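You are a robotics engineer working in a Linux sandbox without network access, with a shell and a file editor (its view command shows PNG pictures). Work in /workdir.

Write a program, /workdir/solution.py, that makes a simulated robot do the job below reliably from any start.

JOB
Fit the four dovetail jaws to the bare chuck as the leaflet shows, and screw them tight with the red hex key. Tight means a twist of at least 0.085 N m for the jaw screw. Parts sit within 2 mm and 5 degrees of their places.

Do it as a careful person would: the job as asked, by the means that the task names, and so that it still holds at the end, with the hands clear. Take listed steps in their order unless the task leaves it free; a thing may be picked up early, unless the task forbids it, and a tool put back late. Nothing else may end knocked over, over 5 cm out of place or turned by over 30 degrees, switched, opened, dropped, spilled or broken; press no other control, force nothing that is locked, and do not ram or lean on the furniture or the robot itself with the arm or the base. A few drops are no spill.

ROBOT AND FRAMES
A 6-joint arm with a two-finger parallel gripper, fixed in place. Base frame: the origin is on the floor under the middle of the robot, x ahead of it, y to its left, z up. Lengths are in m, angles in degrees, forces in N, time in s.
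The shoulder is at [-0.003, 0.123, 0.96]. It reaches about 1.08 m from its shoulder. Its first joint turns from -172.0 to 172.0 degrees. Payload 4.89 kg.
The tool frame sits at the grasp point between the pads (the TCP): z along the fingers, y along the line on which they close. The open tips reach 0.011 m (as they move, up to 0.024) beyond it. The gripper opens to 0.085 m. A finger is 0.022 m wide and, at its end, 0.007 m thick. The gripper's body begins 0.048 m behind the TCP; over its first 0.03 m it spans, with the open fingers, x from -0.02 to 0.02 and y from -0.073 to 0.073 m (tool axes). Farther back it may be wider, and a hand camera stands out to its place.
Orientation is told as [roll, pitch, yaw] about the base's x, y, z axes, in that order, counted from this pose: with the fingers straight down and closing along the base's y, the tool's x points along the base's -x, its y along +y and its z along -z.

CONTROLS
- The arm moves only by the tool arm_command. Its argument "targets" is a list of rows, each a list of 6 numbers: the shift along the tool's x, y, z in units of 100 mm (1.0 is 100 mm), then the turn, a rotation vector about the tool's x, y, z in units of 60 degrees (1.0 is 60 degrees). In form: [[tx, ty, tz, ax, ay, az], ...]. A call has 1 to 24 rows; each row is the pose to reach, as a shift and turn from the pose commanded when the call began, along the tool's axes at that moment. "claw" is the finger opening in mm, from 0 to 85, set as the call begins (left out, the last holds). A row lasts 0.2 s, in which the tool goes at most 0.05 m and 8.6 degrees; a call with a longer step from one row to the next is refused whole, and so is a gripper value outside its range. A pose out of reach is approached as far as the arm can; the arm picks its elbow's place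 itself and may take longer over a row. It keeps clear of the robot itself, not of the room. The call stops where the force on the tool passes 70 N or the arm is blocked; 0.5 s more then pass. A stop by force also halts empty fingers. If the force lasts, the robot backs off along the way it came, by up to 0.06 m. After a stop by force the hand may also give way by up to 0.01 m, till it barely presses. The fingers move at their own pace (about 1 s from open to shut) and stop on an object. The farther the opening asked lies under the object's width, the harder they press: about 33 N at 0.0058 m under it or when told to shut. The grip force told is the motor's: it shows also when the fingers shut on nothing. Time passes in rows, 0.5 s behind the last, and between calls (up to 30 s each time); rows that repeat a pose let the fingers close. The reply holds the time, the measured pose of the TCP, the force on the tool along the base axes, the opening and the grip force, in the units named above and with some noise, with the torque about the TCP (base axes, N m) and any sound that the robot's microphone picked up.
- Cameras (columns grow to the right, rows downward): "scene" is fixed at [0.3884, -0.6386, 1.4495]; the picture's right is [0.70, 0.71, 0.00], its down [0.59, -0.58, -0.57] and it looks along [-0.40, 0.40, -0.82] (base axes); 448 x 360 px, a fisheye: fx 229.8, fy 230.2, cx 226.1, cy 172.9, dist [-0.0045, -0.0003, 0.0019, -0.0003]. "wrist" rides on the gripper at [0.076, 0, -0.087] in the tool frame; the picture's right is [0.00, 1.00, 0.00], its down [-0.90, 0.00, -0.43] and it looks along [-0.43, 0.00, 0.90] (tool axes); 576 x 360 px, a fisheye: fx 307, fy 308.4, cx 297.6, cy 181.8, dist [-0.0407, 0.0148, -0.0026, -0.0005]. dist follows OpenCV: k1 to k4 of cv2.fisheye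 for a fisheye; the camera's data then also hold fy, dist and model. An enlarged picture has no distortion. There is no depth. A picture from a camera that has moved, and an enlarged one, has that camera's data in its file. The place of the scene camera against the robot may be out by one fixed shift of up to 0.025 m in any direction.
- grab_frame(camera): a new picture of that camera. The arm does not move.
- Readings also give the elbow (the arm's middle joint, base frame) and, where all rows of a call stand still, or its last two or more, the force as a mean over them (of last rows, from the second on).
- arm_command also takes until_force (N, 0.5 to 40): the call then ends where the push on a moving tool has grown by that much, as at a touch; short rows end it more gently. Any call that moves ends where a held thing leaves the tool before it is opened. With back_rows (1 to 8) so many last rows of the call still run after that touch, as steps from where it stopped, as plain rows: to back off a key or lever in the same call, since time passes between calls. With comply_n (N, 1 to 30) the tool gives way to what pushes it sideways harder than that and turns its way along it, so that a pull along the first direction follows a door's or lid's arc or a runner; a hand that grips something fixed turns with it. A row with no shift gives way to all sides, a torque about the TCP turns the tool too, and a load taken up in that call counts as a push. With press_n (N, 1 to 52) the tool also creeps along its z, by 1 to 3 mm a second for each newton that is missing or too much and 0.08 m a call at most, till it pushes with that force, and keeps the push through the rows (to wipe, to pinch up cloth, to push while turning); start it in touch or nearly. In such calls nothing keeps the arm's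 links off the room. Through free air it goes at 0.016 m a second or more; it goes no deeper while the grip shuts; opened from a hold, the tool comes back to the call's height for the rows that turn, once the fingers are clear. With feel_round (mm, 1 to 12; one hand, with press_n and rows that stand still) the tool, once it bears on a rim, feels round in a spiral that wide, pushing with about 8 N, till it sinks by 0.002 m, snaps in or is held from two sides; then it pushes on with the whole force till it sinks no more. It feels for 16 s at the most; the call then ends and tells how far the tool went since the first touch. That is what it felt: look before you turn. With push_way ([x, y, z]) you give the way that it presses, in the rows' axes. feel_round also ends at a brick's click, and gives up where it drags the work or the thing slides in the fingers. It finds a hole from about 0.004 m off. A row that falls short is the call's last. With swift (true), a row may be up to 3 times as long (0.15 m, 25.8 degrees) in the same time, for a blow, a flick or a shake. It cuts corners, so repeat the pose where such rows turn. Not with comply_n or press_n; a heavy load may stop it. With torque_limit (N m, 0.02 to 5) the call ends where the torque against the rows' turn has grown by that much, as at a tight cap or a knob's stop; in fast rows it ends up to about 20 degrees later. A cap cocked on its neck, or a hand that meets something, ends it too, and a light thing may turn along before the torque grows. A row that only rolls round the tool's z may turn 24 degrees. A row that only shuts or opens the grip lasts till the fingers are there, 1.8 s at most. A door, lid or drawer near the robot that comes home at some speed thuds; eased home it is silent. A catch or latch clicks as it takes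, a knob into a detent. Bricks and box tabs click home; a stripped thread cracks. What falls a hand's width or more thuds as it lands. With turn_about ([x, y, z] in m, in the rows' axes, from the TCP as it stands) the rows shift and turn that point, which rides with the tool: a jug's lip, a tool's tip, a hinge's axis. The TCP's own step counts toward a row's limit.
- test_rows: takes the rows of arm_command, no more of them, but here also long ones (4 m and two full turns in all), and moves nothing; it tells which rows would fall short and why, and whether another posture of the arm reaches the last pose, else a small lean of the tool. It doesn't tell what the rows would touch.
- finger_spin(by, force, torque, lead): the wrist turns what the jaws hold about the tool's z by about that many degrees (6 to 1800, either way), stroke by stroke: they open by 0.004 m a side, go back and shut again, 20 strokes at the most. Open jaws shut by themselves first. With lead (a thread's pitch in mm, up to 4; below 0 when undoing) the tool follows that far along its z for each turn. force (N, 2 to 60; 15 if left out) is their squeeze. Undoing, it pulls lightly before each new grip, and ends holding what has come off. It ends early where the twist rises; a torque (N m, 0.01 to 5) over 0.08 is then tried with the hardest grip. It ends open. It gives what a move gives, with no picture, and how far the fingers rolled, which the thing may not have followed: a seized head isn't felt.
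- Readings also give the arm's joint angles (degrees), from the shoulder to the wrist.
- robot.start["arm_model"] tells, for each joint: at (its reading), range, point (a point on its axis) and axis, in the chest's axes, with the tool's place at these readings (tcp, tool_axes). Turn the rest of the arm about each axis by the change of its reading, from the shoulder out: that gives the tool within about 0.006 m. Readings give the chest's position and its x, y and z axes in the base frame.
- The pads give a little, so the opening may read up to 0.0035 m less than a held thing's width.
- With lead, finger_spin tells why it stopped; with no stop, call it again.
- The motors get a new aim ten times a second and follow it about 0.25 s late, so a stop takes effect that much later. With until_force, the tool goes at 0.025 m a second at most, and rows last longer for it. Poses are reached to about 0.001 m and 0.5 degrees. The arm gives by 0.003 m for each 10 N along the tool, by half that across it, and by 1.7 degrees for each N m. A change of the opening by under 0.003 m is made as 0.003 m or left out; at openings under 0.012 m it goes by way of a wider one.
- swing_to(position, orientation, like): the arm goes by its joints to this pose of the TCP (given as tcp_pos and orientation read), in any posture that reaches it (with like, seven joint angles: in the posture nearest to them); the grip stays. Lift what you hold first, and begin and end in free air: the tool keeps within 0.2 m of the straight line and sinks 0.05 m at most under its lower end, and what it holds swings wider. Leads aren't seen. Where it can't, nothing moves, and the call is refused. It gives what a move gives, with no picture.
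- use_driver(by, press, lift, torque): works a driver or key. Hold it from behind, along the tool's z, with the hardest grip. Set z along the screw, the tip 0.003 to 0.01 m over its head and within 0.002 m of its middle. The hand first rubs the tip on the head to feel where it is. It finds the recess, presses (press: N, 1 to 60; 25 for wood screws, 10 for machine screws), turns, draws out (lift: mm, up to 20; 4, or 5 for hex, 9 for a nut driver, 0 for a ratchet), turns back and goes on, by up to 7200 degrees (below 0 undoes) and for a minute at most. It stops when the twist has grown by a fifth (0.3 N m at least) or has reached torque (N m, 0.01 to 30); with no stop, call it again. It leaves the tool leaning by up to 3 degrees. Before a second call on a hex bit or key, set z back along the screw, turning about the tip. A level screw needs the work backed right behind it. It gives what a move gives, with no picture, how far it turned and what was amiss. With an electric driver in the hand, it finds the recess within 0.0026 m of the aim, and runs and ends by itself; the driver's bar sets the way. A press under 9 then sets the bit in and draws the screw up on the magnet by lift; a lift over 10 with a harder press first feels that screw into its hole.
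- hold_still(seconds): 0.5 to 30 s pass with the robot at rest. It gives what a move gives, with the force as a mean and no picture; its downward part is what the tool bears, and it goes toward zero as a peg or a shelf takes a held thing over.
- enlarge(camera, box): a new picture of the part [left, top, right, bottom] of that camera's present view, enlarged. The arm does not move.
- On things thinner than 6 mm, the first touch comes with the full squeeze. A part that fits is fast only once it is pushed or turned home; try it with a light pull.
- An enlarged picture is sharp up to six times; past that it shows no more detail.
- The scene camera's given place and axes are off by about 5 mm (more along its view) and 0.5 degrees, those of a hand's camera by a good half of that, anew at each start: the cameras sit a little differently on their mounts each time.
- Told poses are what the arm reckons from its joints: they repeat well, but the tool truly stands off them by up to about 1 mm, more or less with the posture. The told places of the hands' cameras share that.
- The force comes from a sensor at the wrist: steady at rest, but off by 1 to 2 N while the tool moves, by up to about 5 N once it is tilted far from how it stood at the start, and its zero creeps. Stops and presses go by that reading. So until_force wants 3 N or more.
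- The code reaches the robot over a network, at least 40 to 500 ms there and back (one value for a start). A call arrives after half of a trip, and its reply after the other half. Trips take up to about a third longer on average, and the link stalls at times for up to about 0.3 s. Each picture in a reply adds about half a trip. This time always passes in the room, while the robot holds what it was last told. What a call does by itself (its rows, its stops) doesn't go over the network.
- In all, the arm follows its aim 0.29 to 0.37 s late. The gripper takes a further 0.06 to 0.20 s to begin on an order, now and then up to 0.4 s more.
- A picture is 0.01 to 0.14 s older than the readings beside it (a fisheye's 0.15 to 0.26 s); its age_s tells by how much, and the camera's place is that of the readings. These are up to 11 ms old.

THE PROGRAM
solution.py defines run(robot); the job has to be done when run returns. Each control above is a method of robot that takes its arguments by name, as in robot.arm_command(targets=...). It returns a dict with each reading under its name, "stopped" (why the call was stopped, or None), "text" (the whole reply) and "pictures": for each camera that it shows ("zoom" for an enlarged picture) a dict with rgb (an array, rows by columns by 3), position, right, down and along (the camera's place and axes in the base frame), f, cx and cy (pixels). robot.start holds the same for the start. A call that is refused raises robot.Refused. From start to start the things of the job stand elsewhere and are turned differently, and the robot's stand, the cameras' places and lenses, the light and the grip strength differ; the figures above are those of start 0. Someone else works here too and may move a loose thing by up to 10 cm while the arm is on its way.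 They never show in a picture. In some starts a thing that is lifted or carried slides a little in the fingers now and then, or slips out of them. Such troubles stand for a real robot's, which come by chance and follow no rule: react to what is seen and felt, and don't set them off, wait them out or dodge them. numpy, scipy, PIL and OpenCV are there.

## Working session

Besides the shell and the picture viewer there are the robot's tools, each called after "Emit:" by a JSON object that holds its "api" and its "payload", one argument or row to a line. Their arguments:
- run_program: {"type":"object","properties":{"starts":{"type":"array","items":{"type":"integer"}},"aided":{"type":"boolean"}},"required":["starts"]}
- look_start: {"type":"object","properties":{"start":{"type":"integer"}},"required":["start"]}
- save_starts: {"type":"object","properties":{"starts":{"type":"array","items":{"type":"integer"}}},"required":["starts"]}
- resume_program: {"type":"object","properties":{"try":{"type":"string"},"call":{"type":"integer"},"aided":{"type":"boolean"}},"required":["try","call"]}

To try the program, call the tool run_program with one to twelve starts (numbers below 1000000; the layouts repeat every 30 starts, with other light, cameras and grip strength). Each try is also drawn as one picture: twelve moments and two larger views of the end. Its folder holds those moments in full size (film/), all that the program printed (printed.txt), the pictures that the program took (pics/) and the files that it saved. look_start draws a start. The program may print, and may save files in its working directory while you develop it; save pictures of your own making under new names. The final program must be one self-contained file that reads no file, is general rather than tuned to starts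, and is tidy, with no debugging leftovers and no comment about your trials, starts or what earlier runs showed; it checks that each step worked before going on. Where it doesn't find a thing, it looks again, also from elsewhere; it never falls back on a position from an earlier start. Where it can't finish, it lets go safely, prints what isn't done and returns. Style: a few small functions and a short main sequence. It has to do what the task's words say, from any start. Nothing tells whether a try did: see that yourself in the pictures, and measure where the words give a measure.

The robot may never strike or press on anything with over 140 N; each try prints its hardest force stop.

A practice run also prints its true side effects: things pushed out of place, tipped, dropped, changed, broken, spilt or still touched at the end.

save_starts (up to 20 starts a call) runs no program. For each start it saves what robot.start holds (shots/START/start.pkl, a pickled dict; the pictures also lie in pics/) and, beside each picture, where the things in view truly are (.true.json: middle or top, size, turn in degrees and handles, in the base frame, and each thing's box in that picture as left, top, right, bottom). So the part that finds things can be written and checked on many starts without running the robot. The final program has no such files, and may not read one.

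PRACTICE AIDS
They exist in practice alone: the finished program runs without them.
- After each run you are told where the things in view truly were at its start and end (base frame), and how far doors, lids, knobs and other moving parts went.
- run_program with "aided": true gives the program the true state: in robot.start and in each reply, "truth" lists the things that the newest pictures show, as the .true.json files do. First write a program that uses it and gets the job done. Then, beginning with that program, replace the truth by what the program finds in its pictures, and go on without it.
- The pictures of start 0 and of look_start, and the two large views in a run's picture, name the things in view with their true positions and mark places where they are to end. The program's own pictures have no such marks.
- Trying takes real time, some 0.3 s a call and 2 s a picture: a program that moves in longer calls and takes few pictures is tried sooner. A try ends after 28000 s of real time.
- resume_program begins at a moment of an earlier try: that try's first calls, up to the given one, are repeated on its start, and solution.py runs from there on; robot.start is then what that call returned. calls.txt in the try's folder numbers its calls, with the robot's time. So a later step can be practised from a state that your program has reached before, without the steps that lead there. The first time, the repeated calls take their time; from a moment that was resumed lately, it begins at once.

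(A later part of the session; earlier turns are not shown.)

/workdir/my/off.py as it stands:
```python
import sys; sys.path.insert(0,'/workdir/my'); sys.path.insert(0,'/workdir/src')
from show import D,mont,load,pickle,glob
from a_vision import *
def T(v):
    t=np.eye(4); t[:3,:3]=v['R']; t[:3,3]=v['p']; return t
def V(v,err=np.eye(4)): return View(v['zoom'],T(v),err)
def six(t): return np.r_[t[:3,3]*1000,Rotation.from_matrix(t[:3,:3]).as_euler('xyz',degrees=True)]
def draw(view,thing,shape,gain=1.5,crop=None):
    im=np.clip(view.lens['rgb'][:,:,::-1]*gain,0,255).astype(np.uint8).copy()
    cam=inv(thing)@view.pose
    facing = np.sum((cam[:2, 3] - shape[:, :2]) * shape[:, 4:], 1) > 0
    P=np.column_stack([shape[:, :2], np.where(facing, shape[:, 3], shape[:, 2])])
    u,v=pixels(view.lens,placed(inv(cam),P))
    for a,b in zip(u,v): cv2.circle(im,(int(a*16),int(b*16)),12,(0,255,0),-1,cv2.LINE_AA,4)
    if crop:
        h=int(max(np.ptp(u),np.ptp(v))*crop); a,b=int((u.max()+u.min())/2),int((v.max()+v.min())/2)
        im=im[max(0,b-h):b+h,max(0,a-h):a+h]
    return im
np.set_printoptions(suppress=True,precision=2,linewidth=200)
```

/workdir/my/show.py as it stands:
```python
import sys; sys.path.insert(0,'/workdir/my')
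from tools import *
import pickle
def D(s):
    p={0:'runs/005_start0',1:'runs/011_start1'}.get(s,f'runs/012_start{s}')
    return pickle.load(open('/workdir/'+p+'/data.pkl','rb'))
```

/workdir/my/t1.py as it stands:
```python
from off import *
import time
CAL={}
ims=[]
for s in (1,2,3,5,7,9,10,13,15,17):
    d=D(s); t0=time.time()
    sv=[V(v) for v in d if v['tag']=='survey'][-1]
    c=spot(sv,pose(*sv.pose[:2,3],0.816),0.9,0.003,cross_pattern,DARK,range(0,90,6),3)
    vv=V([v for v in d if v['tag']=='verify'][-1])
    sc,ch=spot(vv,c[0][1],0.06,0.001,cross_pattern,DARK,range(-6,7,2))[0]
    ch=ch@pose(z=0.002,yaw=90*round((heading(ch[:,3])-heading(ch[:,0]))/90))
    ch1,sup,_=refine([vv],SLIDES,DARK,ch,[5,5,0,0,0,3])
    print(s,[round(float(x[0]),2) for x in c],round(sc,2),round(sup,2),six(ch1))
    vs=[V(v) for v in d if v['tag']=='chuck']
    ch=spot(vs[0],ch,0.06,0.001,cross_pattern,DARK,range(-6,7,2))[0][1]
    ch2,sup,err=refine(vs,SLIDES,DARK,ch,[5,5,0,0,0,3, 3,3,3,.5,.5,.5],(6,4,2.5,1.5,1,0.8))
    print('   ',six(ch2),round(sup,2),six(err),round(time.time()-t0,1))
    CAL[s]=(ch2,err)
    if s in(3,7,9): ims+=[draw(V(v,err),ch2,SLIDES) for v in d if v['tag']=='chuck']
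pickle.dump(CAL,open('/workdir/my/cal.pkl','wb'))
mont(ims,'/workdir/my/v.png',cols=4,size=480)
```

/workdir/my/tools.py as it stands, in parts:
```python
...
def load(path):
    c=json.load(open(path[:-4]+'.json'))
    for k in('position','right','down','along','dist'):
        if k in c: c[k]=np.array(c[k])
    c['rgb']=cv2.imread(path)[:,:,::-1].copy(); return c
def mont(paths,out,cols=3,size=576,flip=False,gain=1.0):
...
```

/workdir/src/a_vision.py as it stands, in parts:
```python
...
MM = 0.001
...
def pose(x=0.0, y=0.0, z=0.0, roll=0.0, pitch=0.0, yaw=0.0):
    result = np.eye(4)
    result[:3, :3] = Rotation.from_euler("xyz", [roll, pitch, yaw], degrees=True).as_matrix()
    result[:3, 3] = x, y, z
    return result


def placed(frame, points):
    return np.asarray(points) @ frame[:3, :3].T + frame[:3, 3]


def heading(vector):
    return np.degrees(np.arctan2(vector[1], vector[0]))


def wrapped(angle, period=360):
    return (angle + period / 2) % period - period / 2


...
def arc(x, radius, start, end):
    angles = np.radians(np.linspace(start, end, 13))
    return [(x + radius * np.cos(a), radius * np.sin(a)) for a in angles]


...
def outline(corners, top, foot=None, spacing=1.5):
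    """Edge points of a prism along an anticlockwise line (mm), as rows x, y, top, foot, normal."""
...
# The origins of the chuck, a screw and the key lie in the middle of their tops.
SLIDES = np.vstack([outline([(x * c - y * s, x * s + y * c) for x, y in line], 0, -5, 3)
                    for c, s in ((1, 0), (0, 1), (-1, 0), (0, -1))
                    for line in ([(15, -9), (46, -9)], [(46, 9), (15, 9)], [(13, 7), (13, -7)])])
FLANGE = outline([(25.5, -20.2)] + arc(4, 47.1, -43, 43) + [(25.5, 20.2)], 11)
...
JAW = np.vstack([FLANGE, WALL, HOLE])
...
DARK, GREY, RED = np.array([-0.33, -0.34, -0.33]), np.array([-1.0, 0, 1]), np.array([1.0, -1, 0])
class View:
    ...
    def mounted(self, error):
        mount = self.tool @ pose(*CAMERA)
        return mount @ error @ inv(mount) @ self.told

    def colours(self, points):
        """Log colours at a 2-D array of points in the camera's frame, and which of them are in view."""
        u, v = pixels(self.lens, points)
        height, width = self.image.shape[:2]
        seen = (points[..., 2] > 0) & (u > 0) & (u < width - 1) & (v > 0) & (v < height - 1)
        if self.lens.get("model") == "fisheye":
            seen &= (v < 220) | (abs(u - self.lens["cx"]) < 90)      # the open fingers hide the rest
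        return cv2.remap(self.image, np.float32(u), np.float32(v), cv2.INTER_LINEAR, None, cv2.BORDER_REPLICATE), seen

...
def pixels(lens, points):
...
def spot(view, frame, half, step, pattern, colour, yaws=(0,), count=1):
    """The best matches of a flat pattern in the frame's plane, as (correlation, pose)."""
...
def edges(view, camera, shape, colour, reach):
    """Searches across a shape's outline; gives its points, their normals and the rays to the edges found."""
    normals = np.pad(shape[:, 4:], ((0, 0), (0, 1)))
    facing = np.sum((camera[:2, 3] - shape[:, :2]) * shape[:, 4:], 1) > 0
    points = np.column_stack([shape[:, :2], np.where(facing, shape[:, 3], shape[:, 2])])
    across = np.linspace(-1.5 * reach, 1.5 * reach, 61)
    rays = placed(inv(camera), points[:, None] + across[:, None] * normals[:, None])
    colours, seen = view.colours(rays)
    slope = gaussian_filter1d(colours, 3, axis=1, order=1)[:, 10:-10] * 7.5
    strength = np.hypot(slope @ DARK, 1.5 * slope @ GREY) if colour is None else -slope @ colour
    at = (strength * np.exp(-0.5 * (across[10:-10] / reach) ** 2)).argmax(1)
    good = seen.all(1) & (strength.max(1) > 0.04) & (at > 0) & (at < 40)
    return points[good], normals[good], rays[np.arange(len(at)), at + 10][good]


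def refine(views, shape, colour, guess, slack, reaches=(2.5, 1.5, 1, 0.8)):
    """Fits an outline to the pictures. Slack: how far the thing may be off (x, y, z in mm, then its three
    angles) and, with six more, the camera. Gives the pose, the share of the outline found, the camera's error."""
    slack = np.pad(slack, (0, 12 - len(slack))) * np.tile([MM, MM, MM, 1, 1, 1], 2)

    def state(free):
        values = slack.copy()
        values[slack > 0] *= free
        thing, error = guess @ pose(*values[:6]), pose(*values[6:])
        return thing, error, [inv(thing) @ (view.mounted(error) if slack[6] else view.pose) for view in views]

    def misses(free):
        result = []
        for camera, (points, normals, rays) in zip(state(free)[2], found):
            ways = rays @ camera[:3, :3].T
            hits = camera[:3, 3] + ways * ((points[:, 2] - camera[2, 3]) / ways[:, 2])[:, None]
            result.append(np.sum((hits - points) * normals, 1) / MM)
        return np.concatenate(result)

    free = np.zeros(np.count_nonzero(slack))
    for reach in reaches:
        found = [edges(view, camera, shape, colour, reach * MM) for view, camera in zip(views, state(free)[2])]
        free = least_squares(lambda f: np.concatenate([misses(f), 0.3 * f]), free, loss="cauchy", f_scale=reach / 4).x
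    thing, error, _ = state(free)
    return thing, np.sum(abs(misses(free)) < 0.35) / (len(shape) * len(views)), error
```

View /workdir/my/v.png

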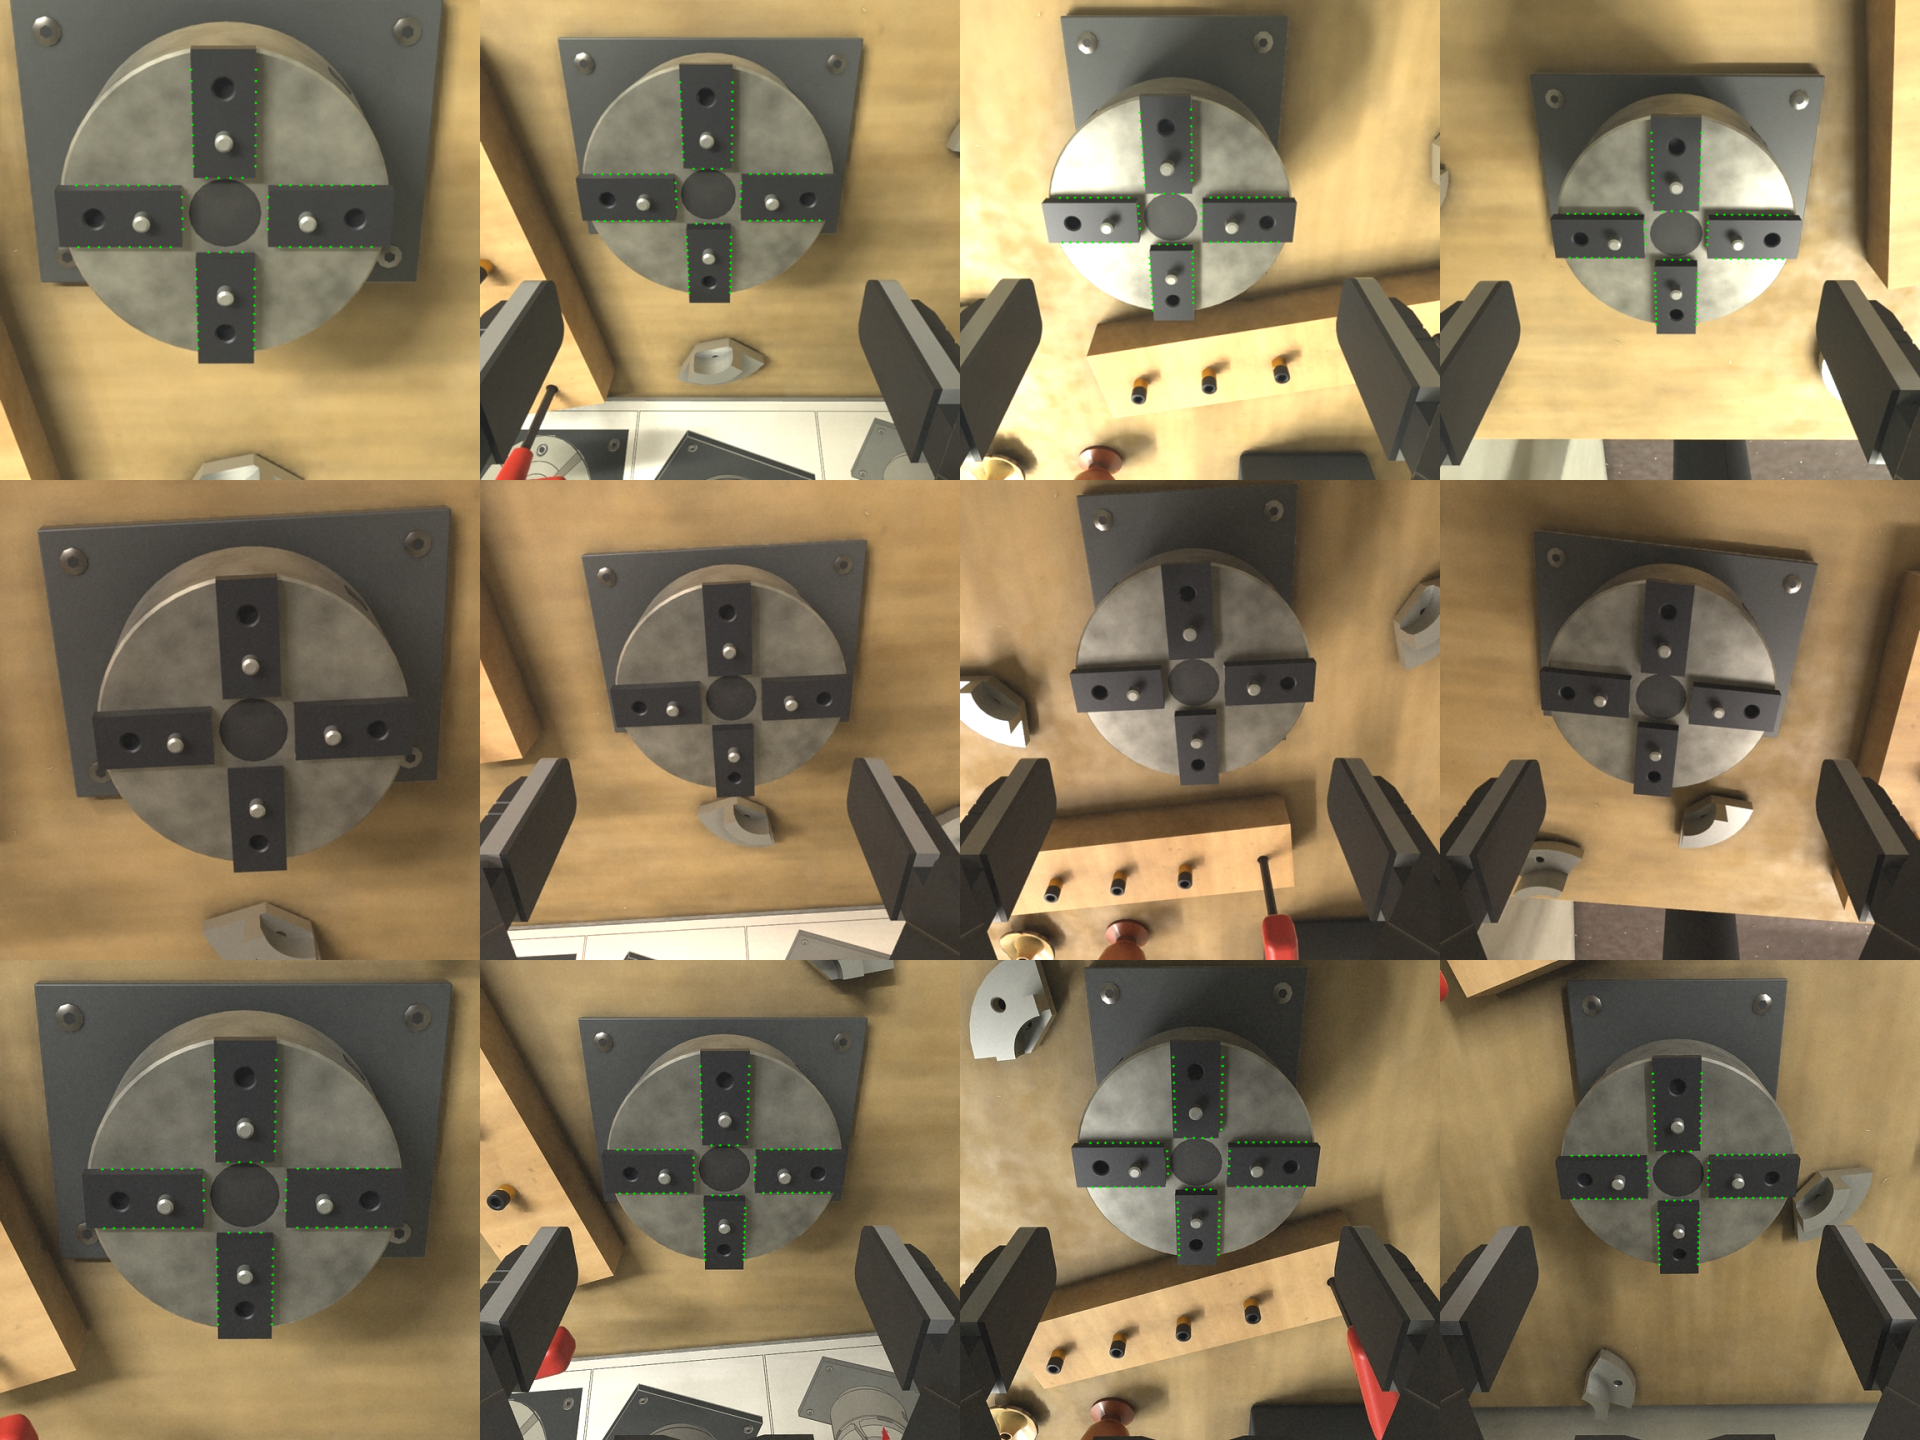

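```bash
cd /workdir/my; cat > t2.py <<'E'
from off import *
CAL=pickle.load(open('cal.pkl','rb'))
TR={1:(.68,.075,0),2:(.78,.075,0),3:(.83,.075,0),5:(.78,.225,0),7:(.504,.675,45),9:(.73,.175,0),10:(.78,.025,0),13:(.73,.175,0),15:(.63,.075,0),17:(.78,.125,0)}
for s in TR:
    d=D(s); vs=[V(v) for v in d if v['tag']=='chuck']; g=pose(*TR[s][:2],.818,yaw=TR[s][2])
    print(s)
    for v in vs:
        ch=spot(v,g,0.06,0.001,cross_pattern,DARK,range(-6,7,2))[0][1]
        t,sup,_=refine([v],SLIDES,DARK,ch,[5,5,10,0,0,3],(4,2.5,1.5,1,.8,.8))
        print('   ',six(inv(g)@t),round(sup,2))
    ch2,sup,err=refine(vs,SLIDES,DARK,g,[5,5,0,0,0,3, 3,3,3,.5,.5,.5],(6,6,4,4,2.5,1.5,1,0.8))
    print('  =',six(inv(g)@ch2),round(sup,2),six(err))
    for v in vs:
        v.pose=v.mounted(err)
        t,sup,_=refine([v],SLIDES,DARK,ch2,[5,5,10,0,0,3],(2.5,1.5,1,.8,.8))
        print('      ',six(inv(ch2)@t),round(sup,2))
E
python3 t2.py
```

```text
1
    [ 0.11 -1.05 -1.53  0.    0.    0.12] 0.95
    [ 1.53 -0.85 -2.03  0.    0.    0.12] 0.93
    [ 0.98  9.81 19.04  0.    0.    0.22] 0.71
    [ 0.35  0.64 -1.98  0.    0.    0.11] 0.95
  = [ 0.12 -0.61  0.    0.    0.    0.04] 0.9 [ 2.4   0.05 -0.53 -0.11 -0.54  0.06]
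       [-0.17 -0.    0.4   0.    0.   -0.  ] 0.95
       [ 0.28  0.03 -0.38  0.    0.   -0.03] 0.93
       [-0.07  0.27  0.5   0.    0.    0.03] 0.75
       [-0.02  0.17 -0.43  0.    0.   -0.02] 0.95
2
    [ 1.43  1.23 -2.4   0.    0.   -0.13] 0.96
    [ 2.22  1.41 -2.85  0.    0.   -0.14] 0.94
    [ 3.34 -2.01 -2.92  0.    0.   -0.01] 0.84
    [-1.16  0.37 -2.69  0.    0.   -0.1 ] 0.98
  = [ 1.06 -0.78  0.    0.    0.   -0.03] 0.93 [ 1.84 -2.61 -2.15 -0.09 -0.29 -0.09]
       [-0.22  0.    0.48  0.    0.   -0.02] 0.95
       [ 0.02 -0.02 -0.09  0.    0.   -0.05] 0.94
       [ 0.06 -0.19 -0.34  0.    0.    0.1 ] 0.84
       [ 0.01  0.07 -0.12  0.    0.    0.  ] 0.98
3
    [-1.67 -3.23  8.15  0.    0.    0.09] 0.95
    [-1.58 -3.48  7.89  0.    0.    0.08] 0.88
    [ 0.02 14.57 29.05  0.    0.    0.17] 0.68
    [12.28  4.82 23.59  0.    0.    0.13] 0.73
  = [ 0.15  0.44  0.    0.    0.   -0.93] 0.82 [-1.74  4.61  7.8  -0.18 -0.02  1.02]
       [-0.16  0.01  0.41  0.    0.   -0.03] 0.95
       [-0.13  0.    0.17  0.    0.   -0.06] 0.88
       [0.22 0.07 0.24 0.   0.   0.05] 0.74
       [0.15 0.13 0.27 0.   0.   0.11] 0.72
5
    [ 0.37 -0.35  1.41  0.    0.   -0.02] 0.94
    [ 0.74 -0.59  1.16  0.    0.   -0.04] 0.94
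    [ 2.1  12.08 22.28  0.    0.    0.02] 0.72
    [ 1.39 -0.5   0.87  0.    0.   -0.07] 0.97
  = [ 1.02 -0.35  0.    0.    0.   -0.14] 0.92 [ 0.08  0.87  1.33  0.14 -0.14  0.15]
       [-0.17  0.    0.38  0.    0.   -0.  ] 0.94
       [-0.02  0.07  0.02  0.    0.   -0.01] 0.94
       [-0.03 -0.05  0.    0.    0.    0.02] 0.8
       [ 0.04  0.08 -0.22  0.    0.   -0.04] 0.97
7
    [ 0.57 -0.2   1.26  0.    0.   -0.16] 0.97
    [ 0.2   0.34  0.79  0.    0.   -0.15] 0.96
    [ -5.4  -38.58  22.5    0.     0.    -0.81] 0.2
    [-8.41  6.62  0.33  0.    0.   -0.12] 0.81
  = [-3.73  3.87  0.    0.    0.   -0.16] 0.89 [ 3.36  2.47  0.08 -0.28  0.32 -0.06]
       [-0.2  -0.    0.47  0.    0.   -0.01] 0.97
       [-0.   -0.01  0.12  0.    0.   -0.01] 0.96
       [-0.08 -0.   -0.2   0.    0.   -0.01] 0.81
       [-0.32 -0.08 -0.57  0.    0.    0.02] 0.81
9
    [-0.83 -3.15  1.58  0.    0.    0.06] 0.94
    [-0.76 -2.12  1.29  0.    0.    0.06] 0.93
    [-0.3  11.09 20.86  0.    0.    0.17] 0.67
    [ 1.81 -2.02  1.05  0.    0.    0.35] 0.97
  = [ 0.43 -0.8   0.    0.    0.    0.62] 0.83 [-1.29 -0.42  1.   -0.39  0.05 -0.58]
       [-0.18  0.    0.42  0.    0.   -0.07] 0.94
       [-0.06  0.03  0.23  0.    0.   -0.08] 0.95
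       [-0.23  6.44 11.8   0.    0.   -0.03] 0.6
       [-0.01  0.01 -0.13  0.    0.    0.2 ] 0.98
10
    [ 0.92 -1.48  1.16  0.    0.    0.08] 0.94
    [ 0.79 -1.53  1.97  0.    0.    0.06] 0.9
    [ 0.61  8.22 15.77  0.    0.    0.19] 0.66
    [2.41 0.27 0.7  0.   0.   0.12] 0.95
  = [ 0.97 -0.04  0.    0.    0.    0.1 ] 0.87 [ 0.17  1.58  1.6   0.03 -0.08  0.  ]
       [ 0.11  0.   -0.25  0.    0.   -0.01] 0.94
       [-0.18  0.01  0.54  0.    0.   -0.03] 0.9
       [-0.03  0.42  0.66  0.    0.   -0.04] 0.72
       [-0.05  0.31 -0.73  0.    0.    0.03] 0.95
13
    [-0.49  2.12 -0.47  0.    0.   -0.09] 0.92
    [ 0.04  1.84 -0.63  0.    0.   -0.07] 0.92
    [ 2.23 11.64 18.55  0.    0.   -0.08] 0.78
    [-1.27 -0.09 -1.37  0.    0.   -0.06] 0.92
  = [ 0.35 -0.02  0.    0.    0.   -0.06] 0.87 [ 0.23 -1.   -0.25  0.25 -0.22  0.02]
       [-0.13  0.01  0.28  0.    0.   -0.  ] 0.92
       [-0.04  0.19  0.13  0.    0.    0.02] 0.92
       [-0.16 -0.03  0.09  0.    0.   -0.04] 0.73
       [ 0.06  0.22 -0.64  0.    0.    0.03] 0.92
15
    [ 0.16  0.03  0.05  0.    0.   -0.12] 0.94
    [-0.48 -0.32 -0.65  0.    0.   -0.24] 0.93
    [ 2.89 10.24 16.46  0.    0.   -0.15] 0.64
    [ 0.71 -2.51 -0.96  0.    0.   -0.06] 0.97
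  = [ 1.27 -1.02  0.    0.    0.   -0.08] 0.9 [-2.67  0.01 -1.44  0.24  0.42  0.01]
       [-0.18  0.    0.44  0.    0.    0.01] 0.94
       [-0.06  0.06 -0.05  0.    0.   -0.08] 0.93
       [ 0.04  0.13  0.42  0.    0.   -0.03] 0.75
       [ 0.06  0.15 -0.29  0.    0.    0.08] 0.97
17
    [-0.25 -0.04  1.32  0.    0.   -0.25] 0.96
    [-0.17  0.05  0.89  0.    0.   -0.27] 0.93
    [ 1.74 12.73 21.05  0.    0.   -0.14] 0.71
    [ 1.04 -0.9   0.99  0.    0.   -0.31] 0.97
  = [ 0.81  0.26  0.    0.    0.   -0.03] 0.91 [-1.3   0.05  0.84  0.03  0.08 -0.21]
       [-0.08  0.    0.2   0.    0.   -0.  ] 0.96
       [ 0.13  0.03 -0.14  0.    0.   -0.03] 0.93
       [-0.07 -0.03 -0.09  0.    0.    0.07] 0.77
       [-0.01 -0.04 -0.04  0.    0.   -0.06] 0.97
```

```bash
cd /workdir/my; cat > t3.py <<'E'
from off import *
ims=[]
for s,g in((3,pose(.83,.075,.818)),(9,pose(.73,.175,.818))):
    d=D(s); vs=[V(v) for v in d if v['tag']=='chuck']
    for v in vs[1:]:
        im=v.lens['rgb'][:,:,::-1]; u,w=pixels(v.lens,placed(inv(v.pose),g[:3,3])); u,w=int(u),int(w)
        ims.append(im[w-150:w+150,u-160:u+160].copy())
mont(ims,'v.png',cols=3,size=640,gain=1.5)
E
python3 t3.py
```

```text
(no output)
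```

View /workdir/my/v.png

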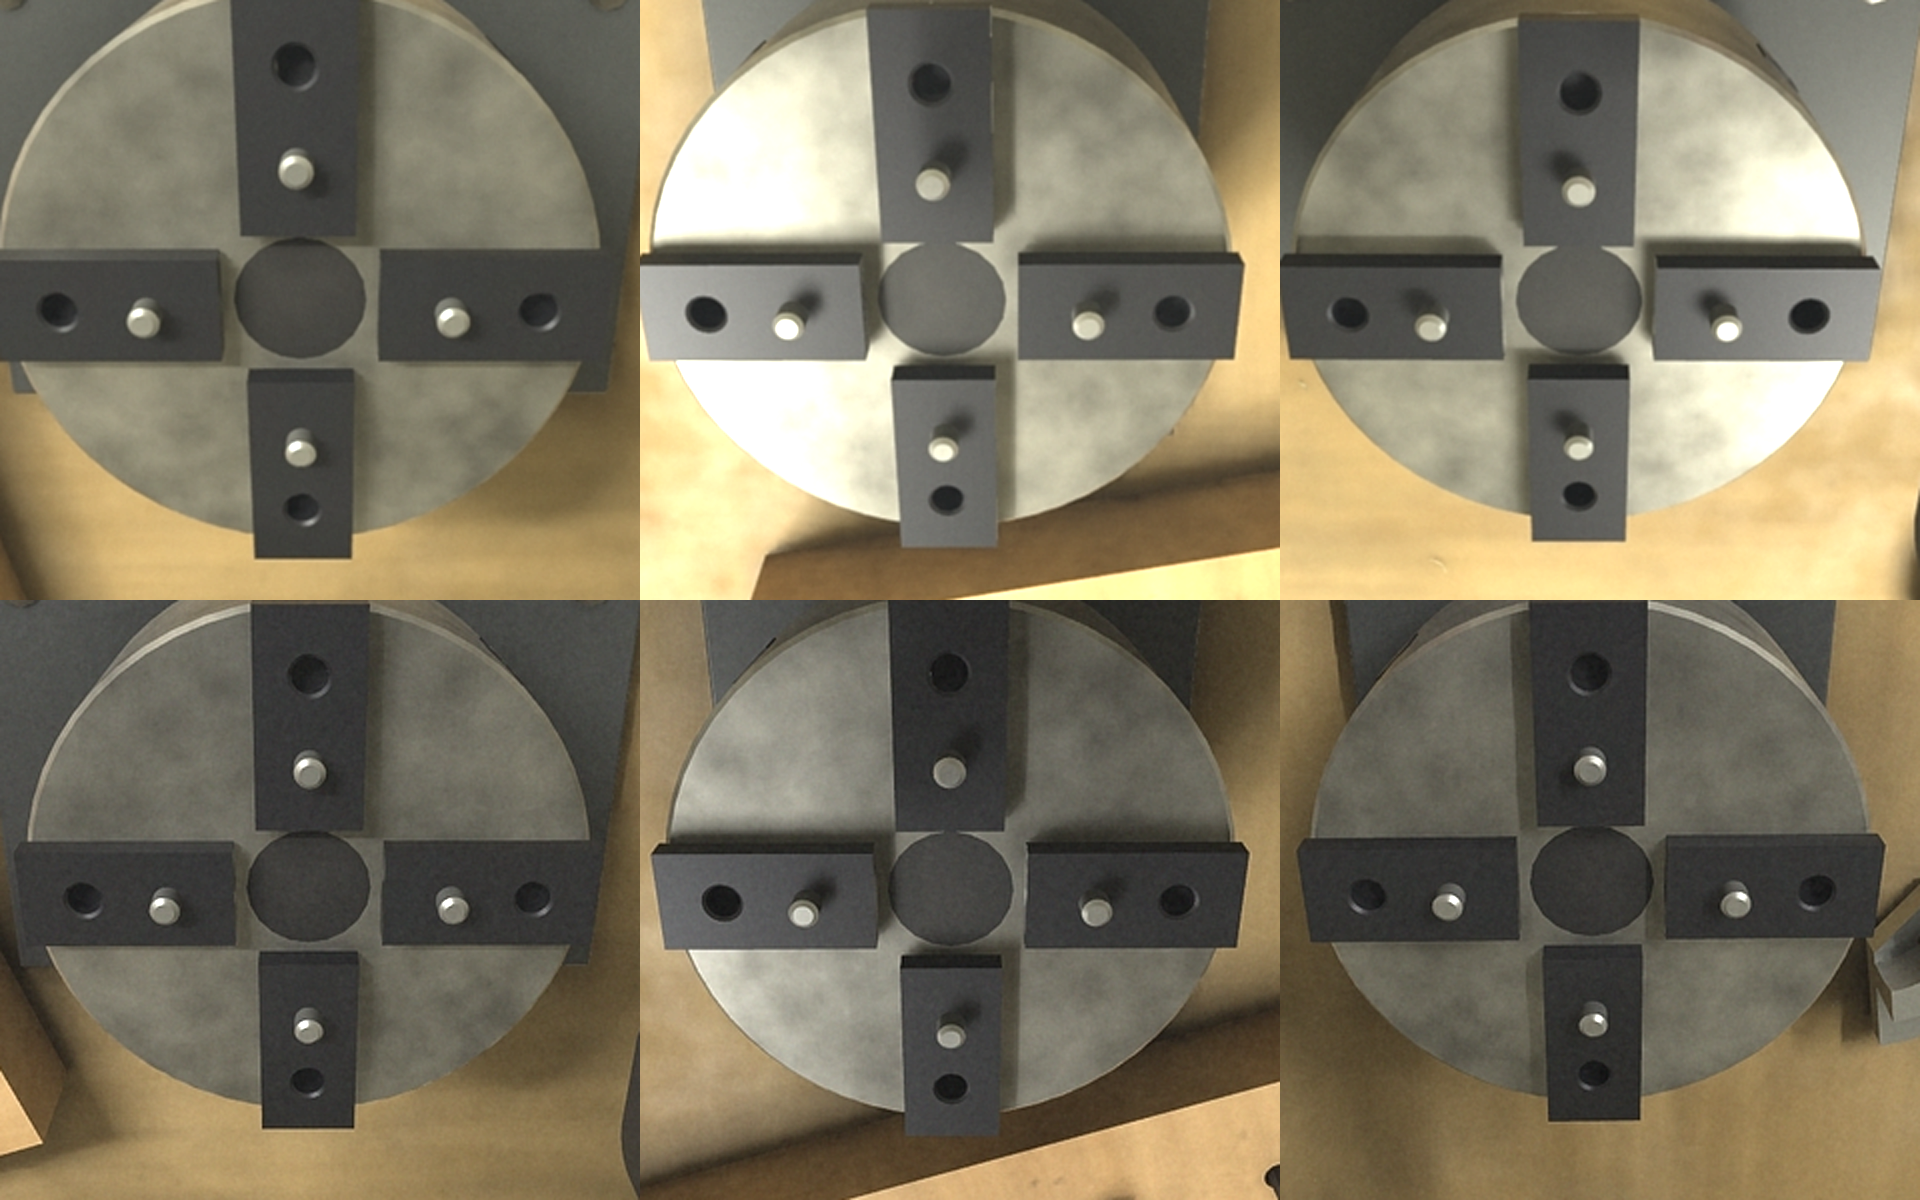

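```bash
cd /workdir; python3 - <<'E'
import re
s=open('src/a_vision.py').read()
old=s[s.index("    across = np.linspace(-1.5"):s.index("def refine")]
new='''    across = np.arange(-reach, reach, 0.05 * MM)
    rays = placed(inv(camera), points[:, None] + across[:, None] * normals[:, None])
    colours, seen = view.colours(rays)
    slope = gaussian_filter1d(colours, 2.5, axis=1, order=1) * 8
    strength = np.hypot(slope @ DARK, 1.5 * slope @ GREY) if colour is None else -slope @ colour
    at = (strength * np.exp(-0.5 * (across / reach) ** 2)).argmax(1)
    good = seen.all(1) & (strength.max(1) > 0.04)
    return points[good], normals[good], rays[np.arange(len(at)), at][good]


'''
s=s.replace(old,new)
s=s.replace('''SLIDES = np.vstack([outline([(x * c - y * s, x * s + y * c) for x, y in line], 0, -5, 3)
                    for c, s in ((1, 0), (0, 1), (-1, 0), (0, -1))
                    for line in ([(15, -9), (46, -9)], [(46, 9), (15, 9)], [(13, 7), (13, -7)])])''',
'''SLIDES = np.vstack([outline([(x * c - y * s, x * s + y * c) for x, y in line], top, foot, 3)
                    for c, s in ((1, 0), (0, 1), (-1, 0), (0, -1))
                    for line, top, foot in (([(46, 9), (13, 9), (13, -9), (46, -9)], 0, -5),
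                                            (arc(40, 3, 0, 360), 0, 0), (arc(0, 11, 20, 70)[::3], -5, -5))])''')
s=s.replace("seen &= (v < 220) | (abs(u - self.lens[\"cx\"]) < 90)      # the open fingers hide the rest","seen &= (v < 225) | (abs(abs(u - self.lens[\"cx\"]) - 175) > 80)      # the open fingers hide the rest")
open('src/a_vision.py','w').write(s)
E
cd my; python3 t2.py | grep -v '^      '; python3 - <<'E'
from off import *
ims=[]
for s in (7,10,13):
    ims.append([v for v in D(s) if v['tag']=='survey'][-1]['zoom']['rgb'][:,:,::-1].copy())
mont(ims,'v.png',cols=3,size=576)
E
```

```text
1
    [ 0.79 -1.04 -3.17  0.    0.    0.13] 0.81
    [ 2.27 -0.87 -3.59  0.    0.    0.14] 0.82
    [-0.37 -2.6  -3.3   0.    0.    0.15] 0.73
    [ 0.33  1.33 -3.35  0.    0.    0.12] 0.81
  = [ 0.06 -0.61  0.    0.    0.    0.08] 0.81 [ 3.54  0.11 -2.31 -0.09 -0.6   0.03]
2
    [ 2.62  1.18 -5.02  0.    0.   -0.1 ] 0.84
    [ 3.06  1.35 -4.38  0.    0.   -0.11] 0.83
    [ 3.4  -2.94 -4.63  0.    0.    0.  ] 0.85
    [-1.11  1.12 -4.31  0.    0.   -0.13] 0.89
  = [ 1.13 -0.86  0.    0.    0.   -0.09] 0.85 [ 2.94 -2.53 -3.76 -0.1  -0.38 -0.01]
3
    [-0.97 -3.29  6.36  0.    0.    0.11] 0.82
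    [-1.   -3.57  6.52  0.    0.    0.13] 0.81
    [-3.57  1.08  6.29  0.    0.    0.17] 0.81
    [0.84 4.01 5.95 0.   0.   0.21] 0.75
  = [ 0.02  0.38  0.    0.    0.   -1.05] 0.78 [-0.79  4.79  6.09 -0.2  -0.05  1.16]
5
    [ 0.92 -0.36  0.12  0.    0.   -0.03] 0.8
    [ 1.38 -0.61 -0.13  0.    0.   -0.03] 0.82
    [ 0.6  -1.   -0.55  0.    0.   -0.01] 0.73
    [ 1.37  0.09 -0.35  0.    0.   -0.07] 0.84
  = [ 1.   -0.37  0.    0.    0.   -0.21] 0.8 [ 0.91  0.96  0.03  0.13 -0.19  0.21]
7
    [ 1.46 -0.23 -0.79  0.    0.   -0.16] 0.84
    [ 1.04  0.32 -0.83  0.    0.   -0.16] 0.87
    [ -6.04 -44.71  23.05   0.     0.    -1.81] 0.18
    [-9.31  6.61 -1.32  0.    0.   -0.14] 0.81
  = [-3.8   3.92  0.    0.    0.    0.  ] 0.82 [ 4.46  2.41 -1.64 -0.24  0.26 -0.21]
9
    [-0.05 -3.16 -0.29  0.    0.    0.08] 0.8
    [-0.05 -2.12 -0.16  0.    0.    0.07] 0.82
    [-1.97 -0.3  -0.31  0.    0.    0.06] 0.72
    [ 1.81 -1.24 -0.49  0.    0.    0.3 ] 0.84
  = [ 0.19 -0.71  0.    0.    0.    0.55] 0.72 [-0.22  0.12 -1.14 -0.33  0.06 -0.48]
10
    [ 1.85 -1.53 -1.11  0.    0.    0.09] 0.85
    [ 1.75 -1.61 -0.16  0.    0.    0.14] 0.83
    [-0.88 -1.47 -1.51  0.    0.    0.14] 0.79
    [ 2.36  0.87 -0.56  0.    0.    0.09] 0.89
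  = [ 0.82 -0.07  0.    0.    0.    0.08] 0.84 [ 1.36  1.77 -0.67  0.05 -0.1   0.04]
13
    [ 0.62  2.05 -3.13  0.    0.   -0.06] 0.85
    [ 0.9   1.72 -2.34  0.    0.   -0.02] 0.84
    [ 1.82 -1.08 -2.96  0.    0.   -0.13] 0.78
    [-1.3   0.6  -2.96  0.    0.   -0.05] 0.88
  = [ 0.31 -0.13  0.    0.    0.   -0.09] 0.82 [ 1.54 -0.83 -2.31  0.27 -0.3   0.08]
15
    [ 1.08 -0.   -2.18  0.    0.   -0.1 ] 0.82
    [ 0.36 -0.38 -2.44  0.    0.   -0.15] 0.84
    [ 1.81 -0.5  -2.74  0.    0.   -0.2 ] 0.79
    [ 0.68 -1.95 -2.18  0.    0.   -0.06] 0.87
  = [ 1.22 -1.06  0.    0.    0.   -0.06] 0.82 [-1.66  0.06 -3.18  0.25  0.37 -0.  ]
17
    [ 0.41 -0.05 -0.28  0.    0.   -0.24] 0.8
    [ 0.45  0.02 -0.39  0.    0.   -0.24] 0.84
    [ 0.44  0.52 -0.66  0.    0.   -0.2 ] 0.75
    [ 1.02 -0.22 -0.42  0.    0.   -0.33] 0.84
  = [ 0.78  0.24  0.    0.    0.   -0.19] 0.81 [-0.36  0.21 -0.66  0.    0.03 -0.05]
```

View /workdir/my/v.png

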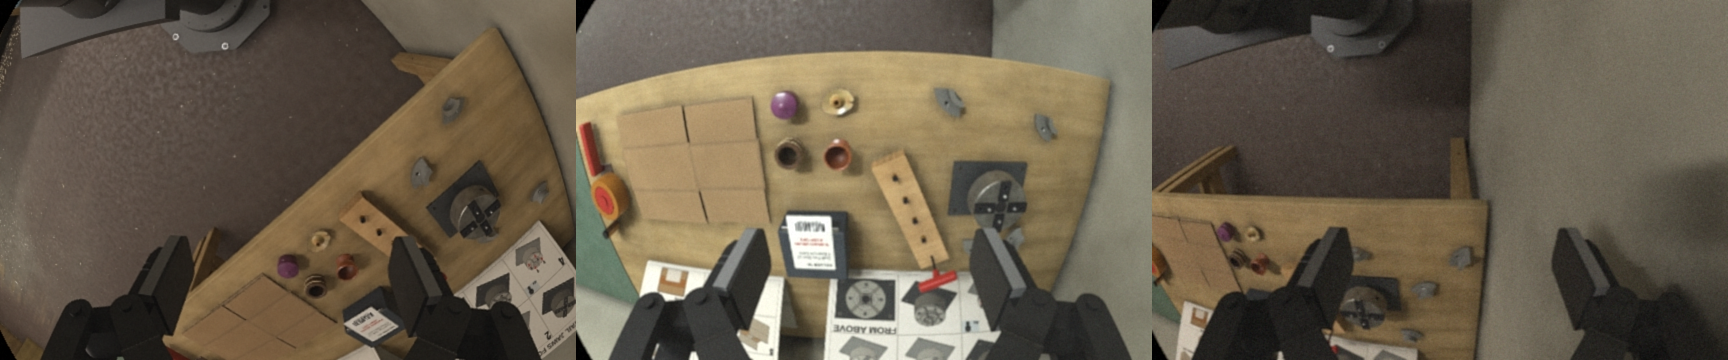

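```bash
cd /workdir; python3 - <<'E'
s=open('src/a_vision.py').read()
s=s.replace('''            seen &= (v < 225) | (abs(abs(u - self.lens["cx"]) - 175) > 80)      # the open fingers hide the rest
''','''            aside = abs(u - self.lens["cx"])
            seen &= (aside < 97) | (v < 226 + 0.6 * np.maximum(aside - 125, 0))      # not behind the open fingers
''')
s=s.replace('''        free = least_squares(lambda f: np.concatenate([misses(f), 0.3 * f]), free, loss="cauchy", f_scale=reach / 4).x
''','''        free = least_squares(lambda f: np.append(reach / 2 * np.arctan(misses(f) * 2 / reach), f), free).x
''')
s=s.replace("(arc(40, 3, 0, 360), 0, 0)","(arc(40, 2.7, 0, 360), -0.7, -0.7)")
open('src/a_vision.py','w').write(s)
E
cd my; python3 t1.py; cat > t4.py <<'E'
from off import *
import time
CAL=pickle.load(open('cal.pkl','rb')); ims=[]; E=[]
for s in CAL:
    ch,err=CAL[s]; d=D(s)
    tr={tuple(t['centre']):t for v in d for t in v['truth'] if t['name']=='dovetail jaw'}
    for v in d:
        if v['tag']!='jaw': continue
        w=V(v,err); ax=w.pose[:3,2]; t0=time.time()
        H,W=w.image.shape[:2]; r=w.pose[:3,:3]@[(W/2-w.lens['cx'])/w.lens['f'],(H/2-w.lens['cy'])/w.lens['f'],1]
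        g=w.pose[:3,3]+r*(0.753-w.pose[2,3])/r[2]
        sc,p=spot(w,pose(g[0],g[1],0.752),0.06,0.0015,jaw_pattern,GREY,range(0,360,6))[0]
        p0=p@pose(-0.0335,0,-0.012)
        p,sup,_=refine([w],JAW,None,p0,[5,5,0,0,0,10],(4,3,2,1.5,1,.8))
        c=placed(p,[.0335,0,0]); t=min(tr.values(),key=lambda t:norm(c[:2]-t['centre'][:2]))
        e=np.r_[(c[:2]-t['centre'][:2])*1000,wrapped(heading(p[:,0])-t['yaw'])]; E.append(e)
        print(s,round(float(sc),2),round(sup,2),e,six(inv(p)@p0)[[0,1,5]],round(time.time()-t0,2))
        ims.append(draw(w,p,JAW,crop=0.7))
mont(ims,'v.png',cols=8,size=240)
E
python3 t4.py
```

```text
1 [0.83, 0.52, 0.52] 0.79 0.81 [677.65  73.24 818.     0.     0.     0.28]
    [680.05  74.39 818.     0.     0.     0.13] 0.81 [ 3.33  0.1  -2.1  -0.08 -0.57 -0.01] 1.1
2 [0.82, 0.52, 0.5] 0.77 0.75 [774.29  77.26 818.     0.     0.     0.  ]
    [781.11  74.14 818.     0.     0.    -0.13] 0.86 [ 2.76 -2.47 -3.48 -0.09 -0.36  0.01] 1.0
3 [0.82, 0.57, 0.53] 0.73 0.91 [840.11  80.01 818.     0.     0.     0.18]
    [830.07  75.24 818.     0.     0.     0.08] 0.8 [-0.76  4.07  6.23  0.08 -0.05  0.1 ] 1.1
5 [0.81, 0.59, 0.59] 0.79 0.81 [780.42 225.35 818.     0.     0.    -0.03]
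    [781.   224.64 818.     0.     0.    -0.05] 0.82 [ 1.03  0.84 -0.14  0.16 -0.2   0.06] 1.0
7 [0.77, 0.57, 0.57] 0.76 0.78 [505.04 669.28 818.     0.     0.    44.98]
    [498.56 675.11 818.     0.     0.    44.87] 0.81 [ 4.39  2.47 -1.46 -0.28  0.26 -0.09] 1.0
9 [0.83, 0.55, 0.55] 0.81 0.81 [730.2  171.29 818.     0.     0.     0.11]
    [730.14 174.31 818.     0.     0.     0.23] 0.75 [-0.33  0.5  -0.93 -0.37  0.08 -0.16] 1.0
10 [0.77, 0.59, 0.59] 0.78 0.85 [782.15  25.25 818.     0.     0.     0.13]
    [780.84  24.94 818.     0.     0.     0.12] 0.84 [ 1.2   1.68 -0.21  0.05 -0.11 -0.  ] 0.9
13 [0.5, 0.48, 0.47] 0.0 0.0 [ 495.09 -223.66  818.      0.      0.      6.  ]
    [ 441.69 -289.61  818.      0.      0.     -0.  ] 0.0 [0. 0. 0. 0. 0. 0.] 0.8
15 [0.82, 0.6, 0.59] 0.8 0.85 [631.06  75.98 818.     0.     0.    -0.12]
    [631.25  73.94 818.     0.     0.    -0.12] 0.84 [-1.68  0.06 -2.95  0.23  0.35  0.05] 0.9
17 [0.82, 0.59, 0.58] 0.79 0.81 [780.64 124.3  818.     0.     0.    -0.27]
    [780.78 125.24 818.     0.     0.    -0.21] 0.83 [-0.3   0.21 -0.71 -0.    0.02 -0.04] 0.9
1 0.8 0.93 [ 0.07 -1.52  0.39] [-0.98 -2.29  3.61] 0.23
1 0.57 0.36 [  -1.34   -2.93 -166.66] [-1.85  1.57 -4.34] 0.25
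1 0.87 0.85 [ 0.07 -0.96 -0.01] [-0.92 -0.16 -1.99] 0.26
1 0.83 0.87 [ 0.42 -1.06  0.41] [-0.57 -0.27 -0.41] 0.26
2 0.79 0.94 [ 0.95 -0.2   0.15] [ 0.52 -1.4   1.85] 0.26
2 0.78 0.98 [ 1.21 -0.13  0.22] [ 0.54 -0.87  1.78] 0.26
2 0.84 0.92 [ 1.07 -0.74 -0.22] [-0.01  0.39  1.22] 0.26
2 0.81 0.87 [1.16 0.25 0.26] [ 0.98 -1.74  1.74] 0.27
3 0.84 0.94 [ 0.58 -0.35  0.11] [-0.42  0.66  0.89] 0.25
3 0.84 0.82 [ 1.11 -0.75  0.24] [ 0.05 -1.17  1.76] 0.25
3 0.84 0.91 [-0.46  0.27 -0.46] [-1.37  0.91 -1.54] 0.25
3 0.8 0.89 [0.14 0.11 0.02] [ 0.03 -3.23  2.98] 0.26
5 0.84 0.89 [ 1.13 -0.33 -0.39] [-0.02 -0.35 -0.61] 0.26
5 0.83 0.88 [0.59 0.32 0.18] [-1.43  2.05 -3.18] 0.25
5 0.84 0.9 [1.45 0.16 0.04] [-0.17  0.87 -1.04] 0.26
5 0.84 0.85 [0.65 0.17 0.03] [-1.26 -1.53  1.97] 0.26
7 0.81 0.93 [-0.08 -0.59 -0.6 ] [ 0.5   1.13 -1.4 ] 0.26
7 0.85 0.84 [ 0.28 -0.22 -0.29] [-1.3   0.82 -2.71] 0.26
7 0.84 0.86 [-0.14 -0.85 -0.75] [-0.96  1.77 -2.25] 0.26
7 0.7 0.95 [1.   0.43 0.13] [ 0.84  1.92 -2.13] 0.26
9 0.83 0.87 [ 0.62 -0.63 -0.08] [ 0.24 -0.89 -0.92] 0.26
9 0.8 0.96 [ 1.05 -0.07  0.15] [ 0.28 -0.71  0.85] 0.26
9 0.8 0.99 [ 0.76 -0.45 -0.07] [-0.07 -0.79  1.07] 0.25
9 0.75 0.95 [ 0.35 -0.41  0.31] [-0.06  0.74 -0.31] 0.26
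10 0.85 0.7 [1.4  0.05 0.16] [-1.25 -0.74  0.84] 0.26
10 0.87 0.76 [ 0.33 -0.37  0.3 ] [-0.98  1.04 -1.3 ] 0.26
10 0.86 0.78 [ 0.93 -0.04  0.47] [-0.71  0.8  -2.47] 0.26
10 0.84 0.82 [1.49 0.48 0.55] [-0.34 -0.42  0.45] 0.27
13 0.79 0.93 [-0.72  2.79 -0.38] [-0.15  2.37 -3.62] 0.26
13 0.79 0.87 [-0.3   1.62 -0.05] [ 0.71 -1.8   2.05] 0.25
13 0.8 0.96 [-0.2   2.52 -0.38] [0.53 0.19 0.38] 0.24
13 0.85 0.85 [-0.71  1.59 -0.48] [-1.35 -0.6   2.48] 0.26
15 0.82 0.84 [ 2.07  0.15 -0.11] [-1.04 -1.11  1.11] 0.26
15 0.82 0.97 [ 1.68 -0.73  0.22] [-0.59 -1.3   2.78] 0.25
15 0.79 0.97 [ 0.63 -1.   -0.08] [ 0.73 -0.29  0.08] 0.26
15 0.84 0.96 [ 0.74 -0.62 -0.45] [-0.34  0.91 -0.55] 0.25
17 0.86 0.77 [ 0.43  0.21 -0.48] [-1.09 -2.08  2.48] 0.25
17 0.82 0.92 [ 1.05 -0.21 -0.56] [-1.16 -2.56  3.56] 0.25
17 0.87 0.75 [ 0.43  0.13 -0.3 ] [-0.78 -0.28 -0.7 ] 0.25
17 0.83 0.93 [ 0.52  0.37 -0.18] [-1.22 -0.05  1.18] 0.26
```

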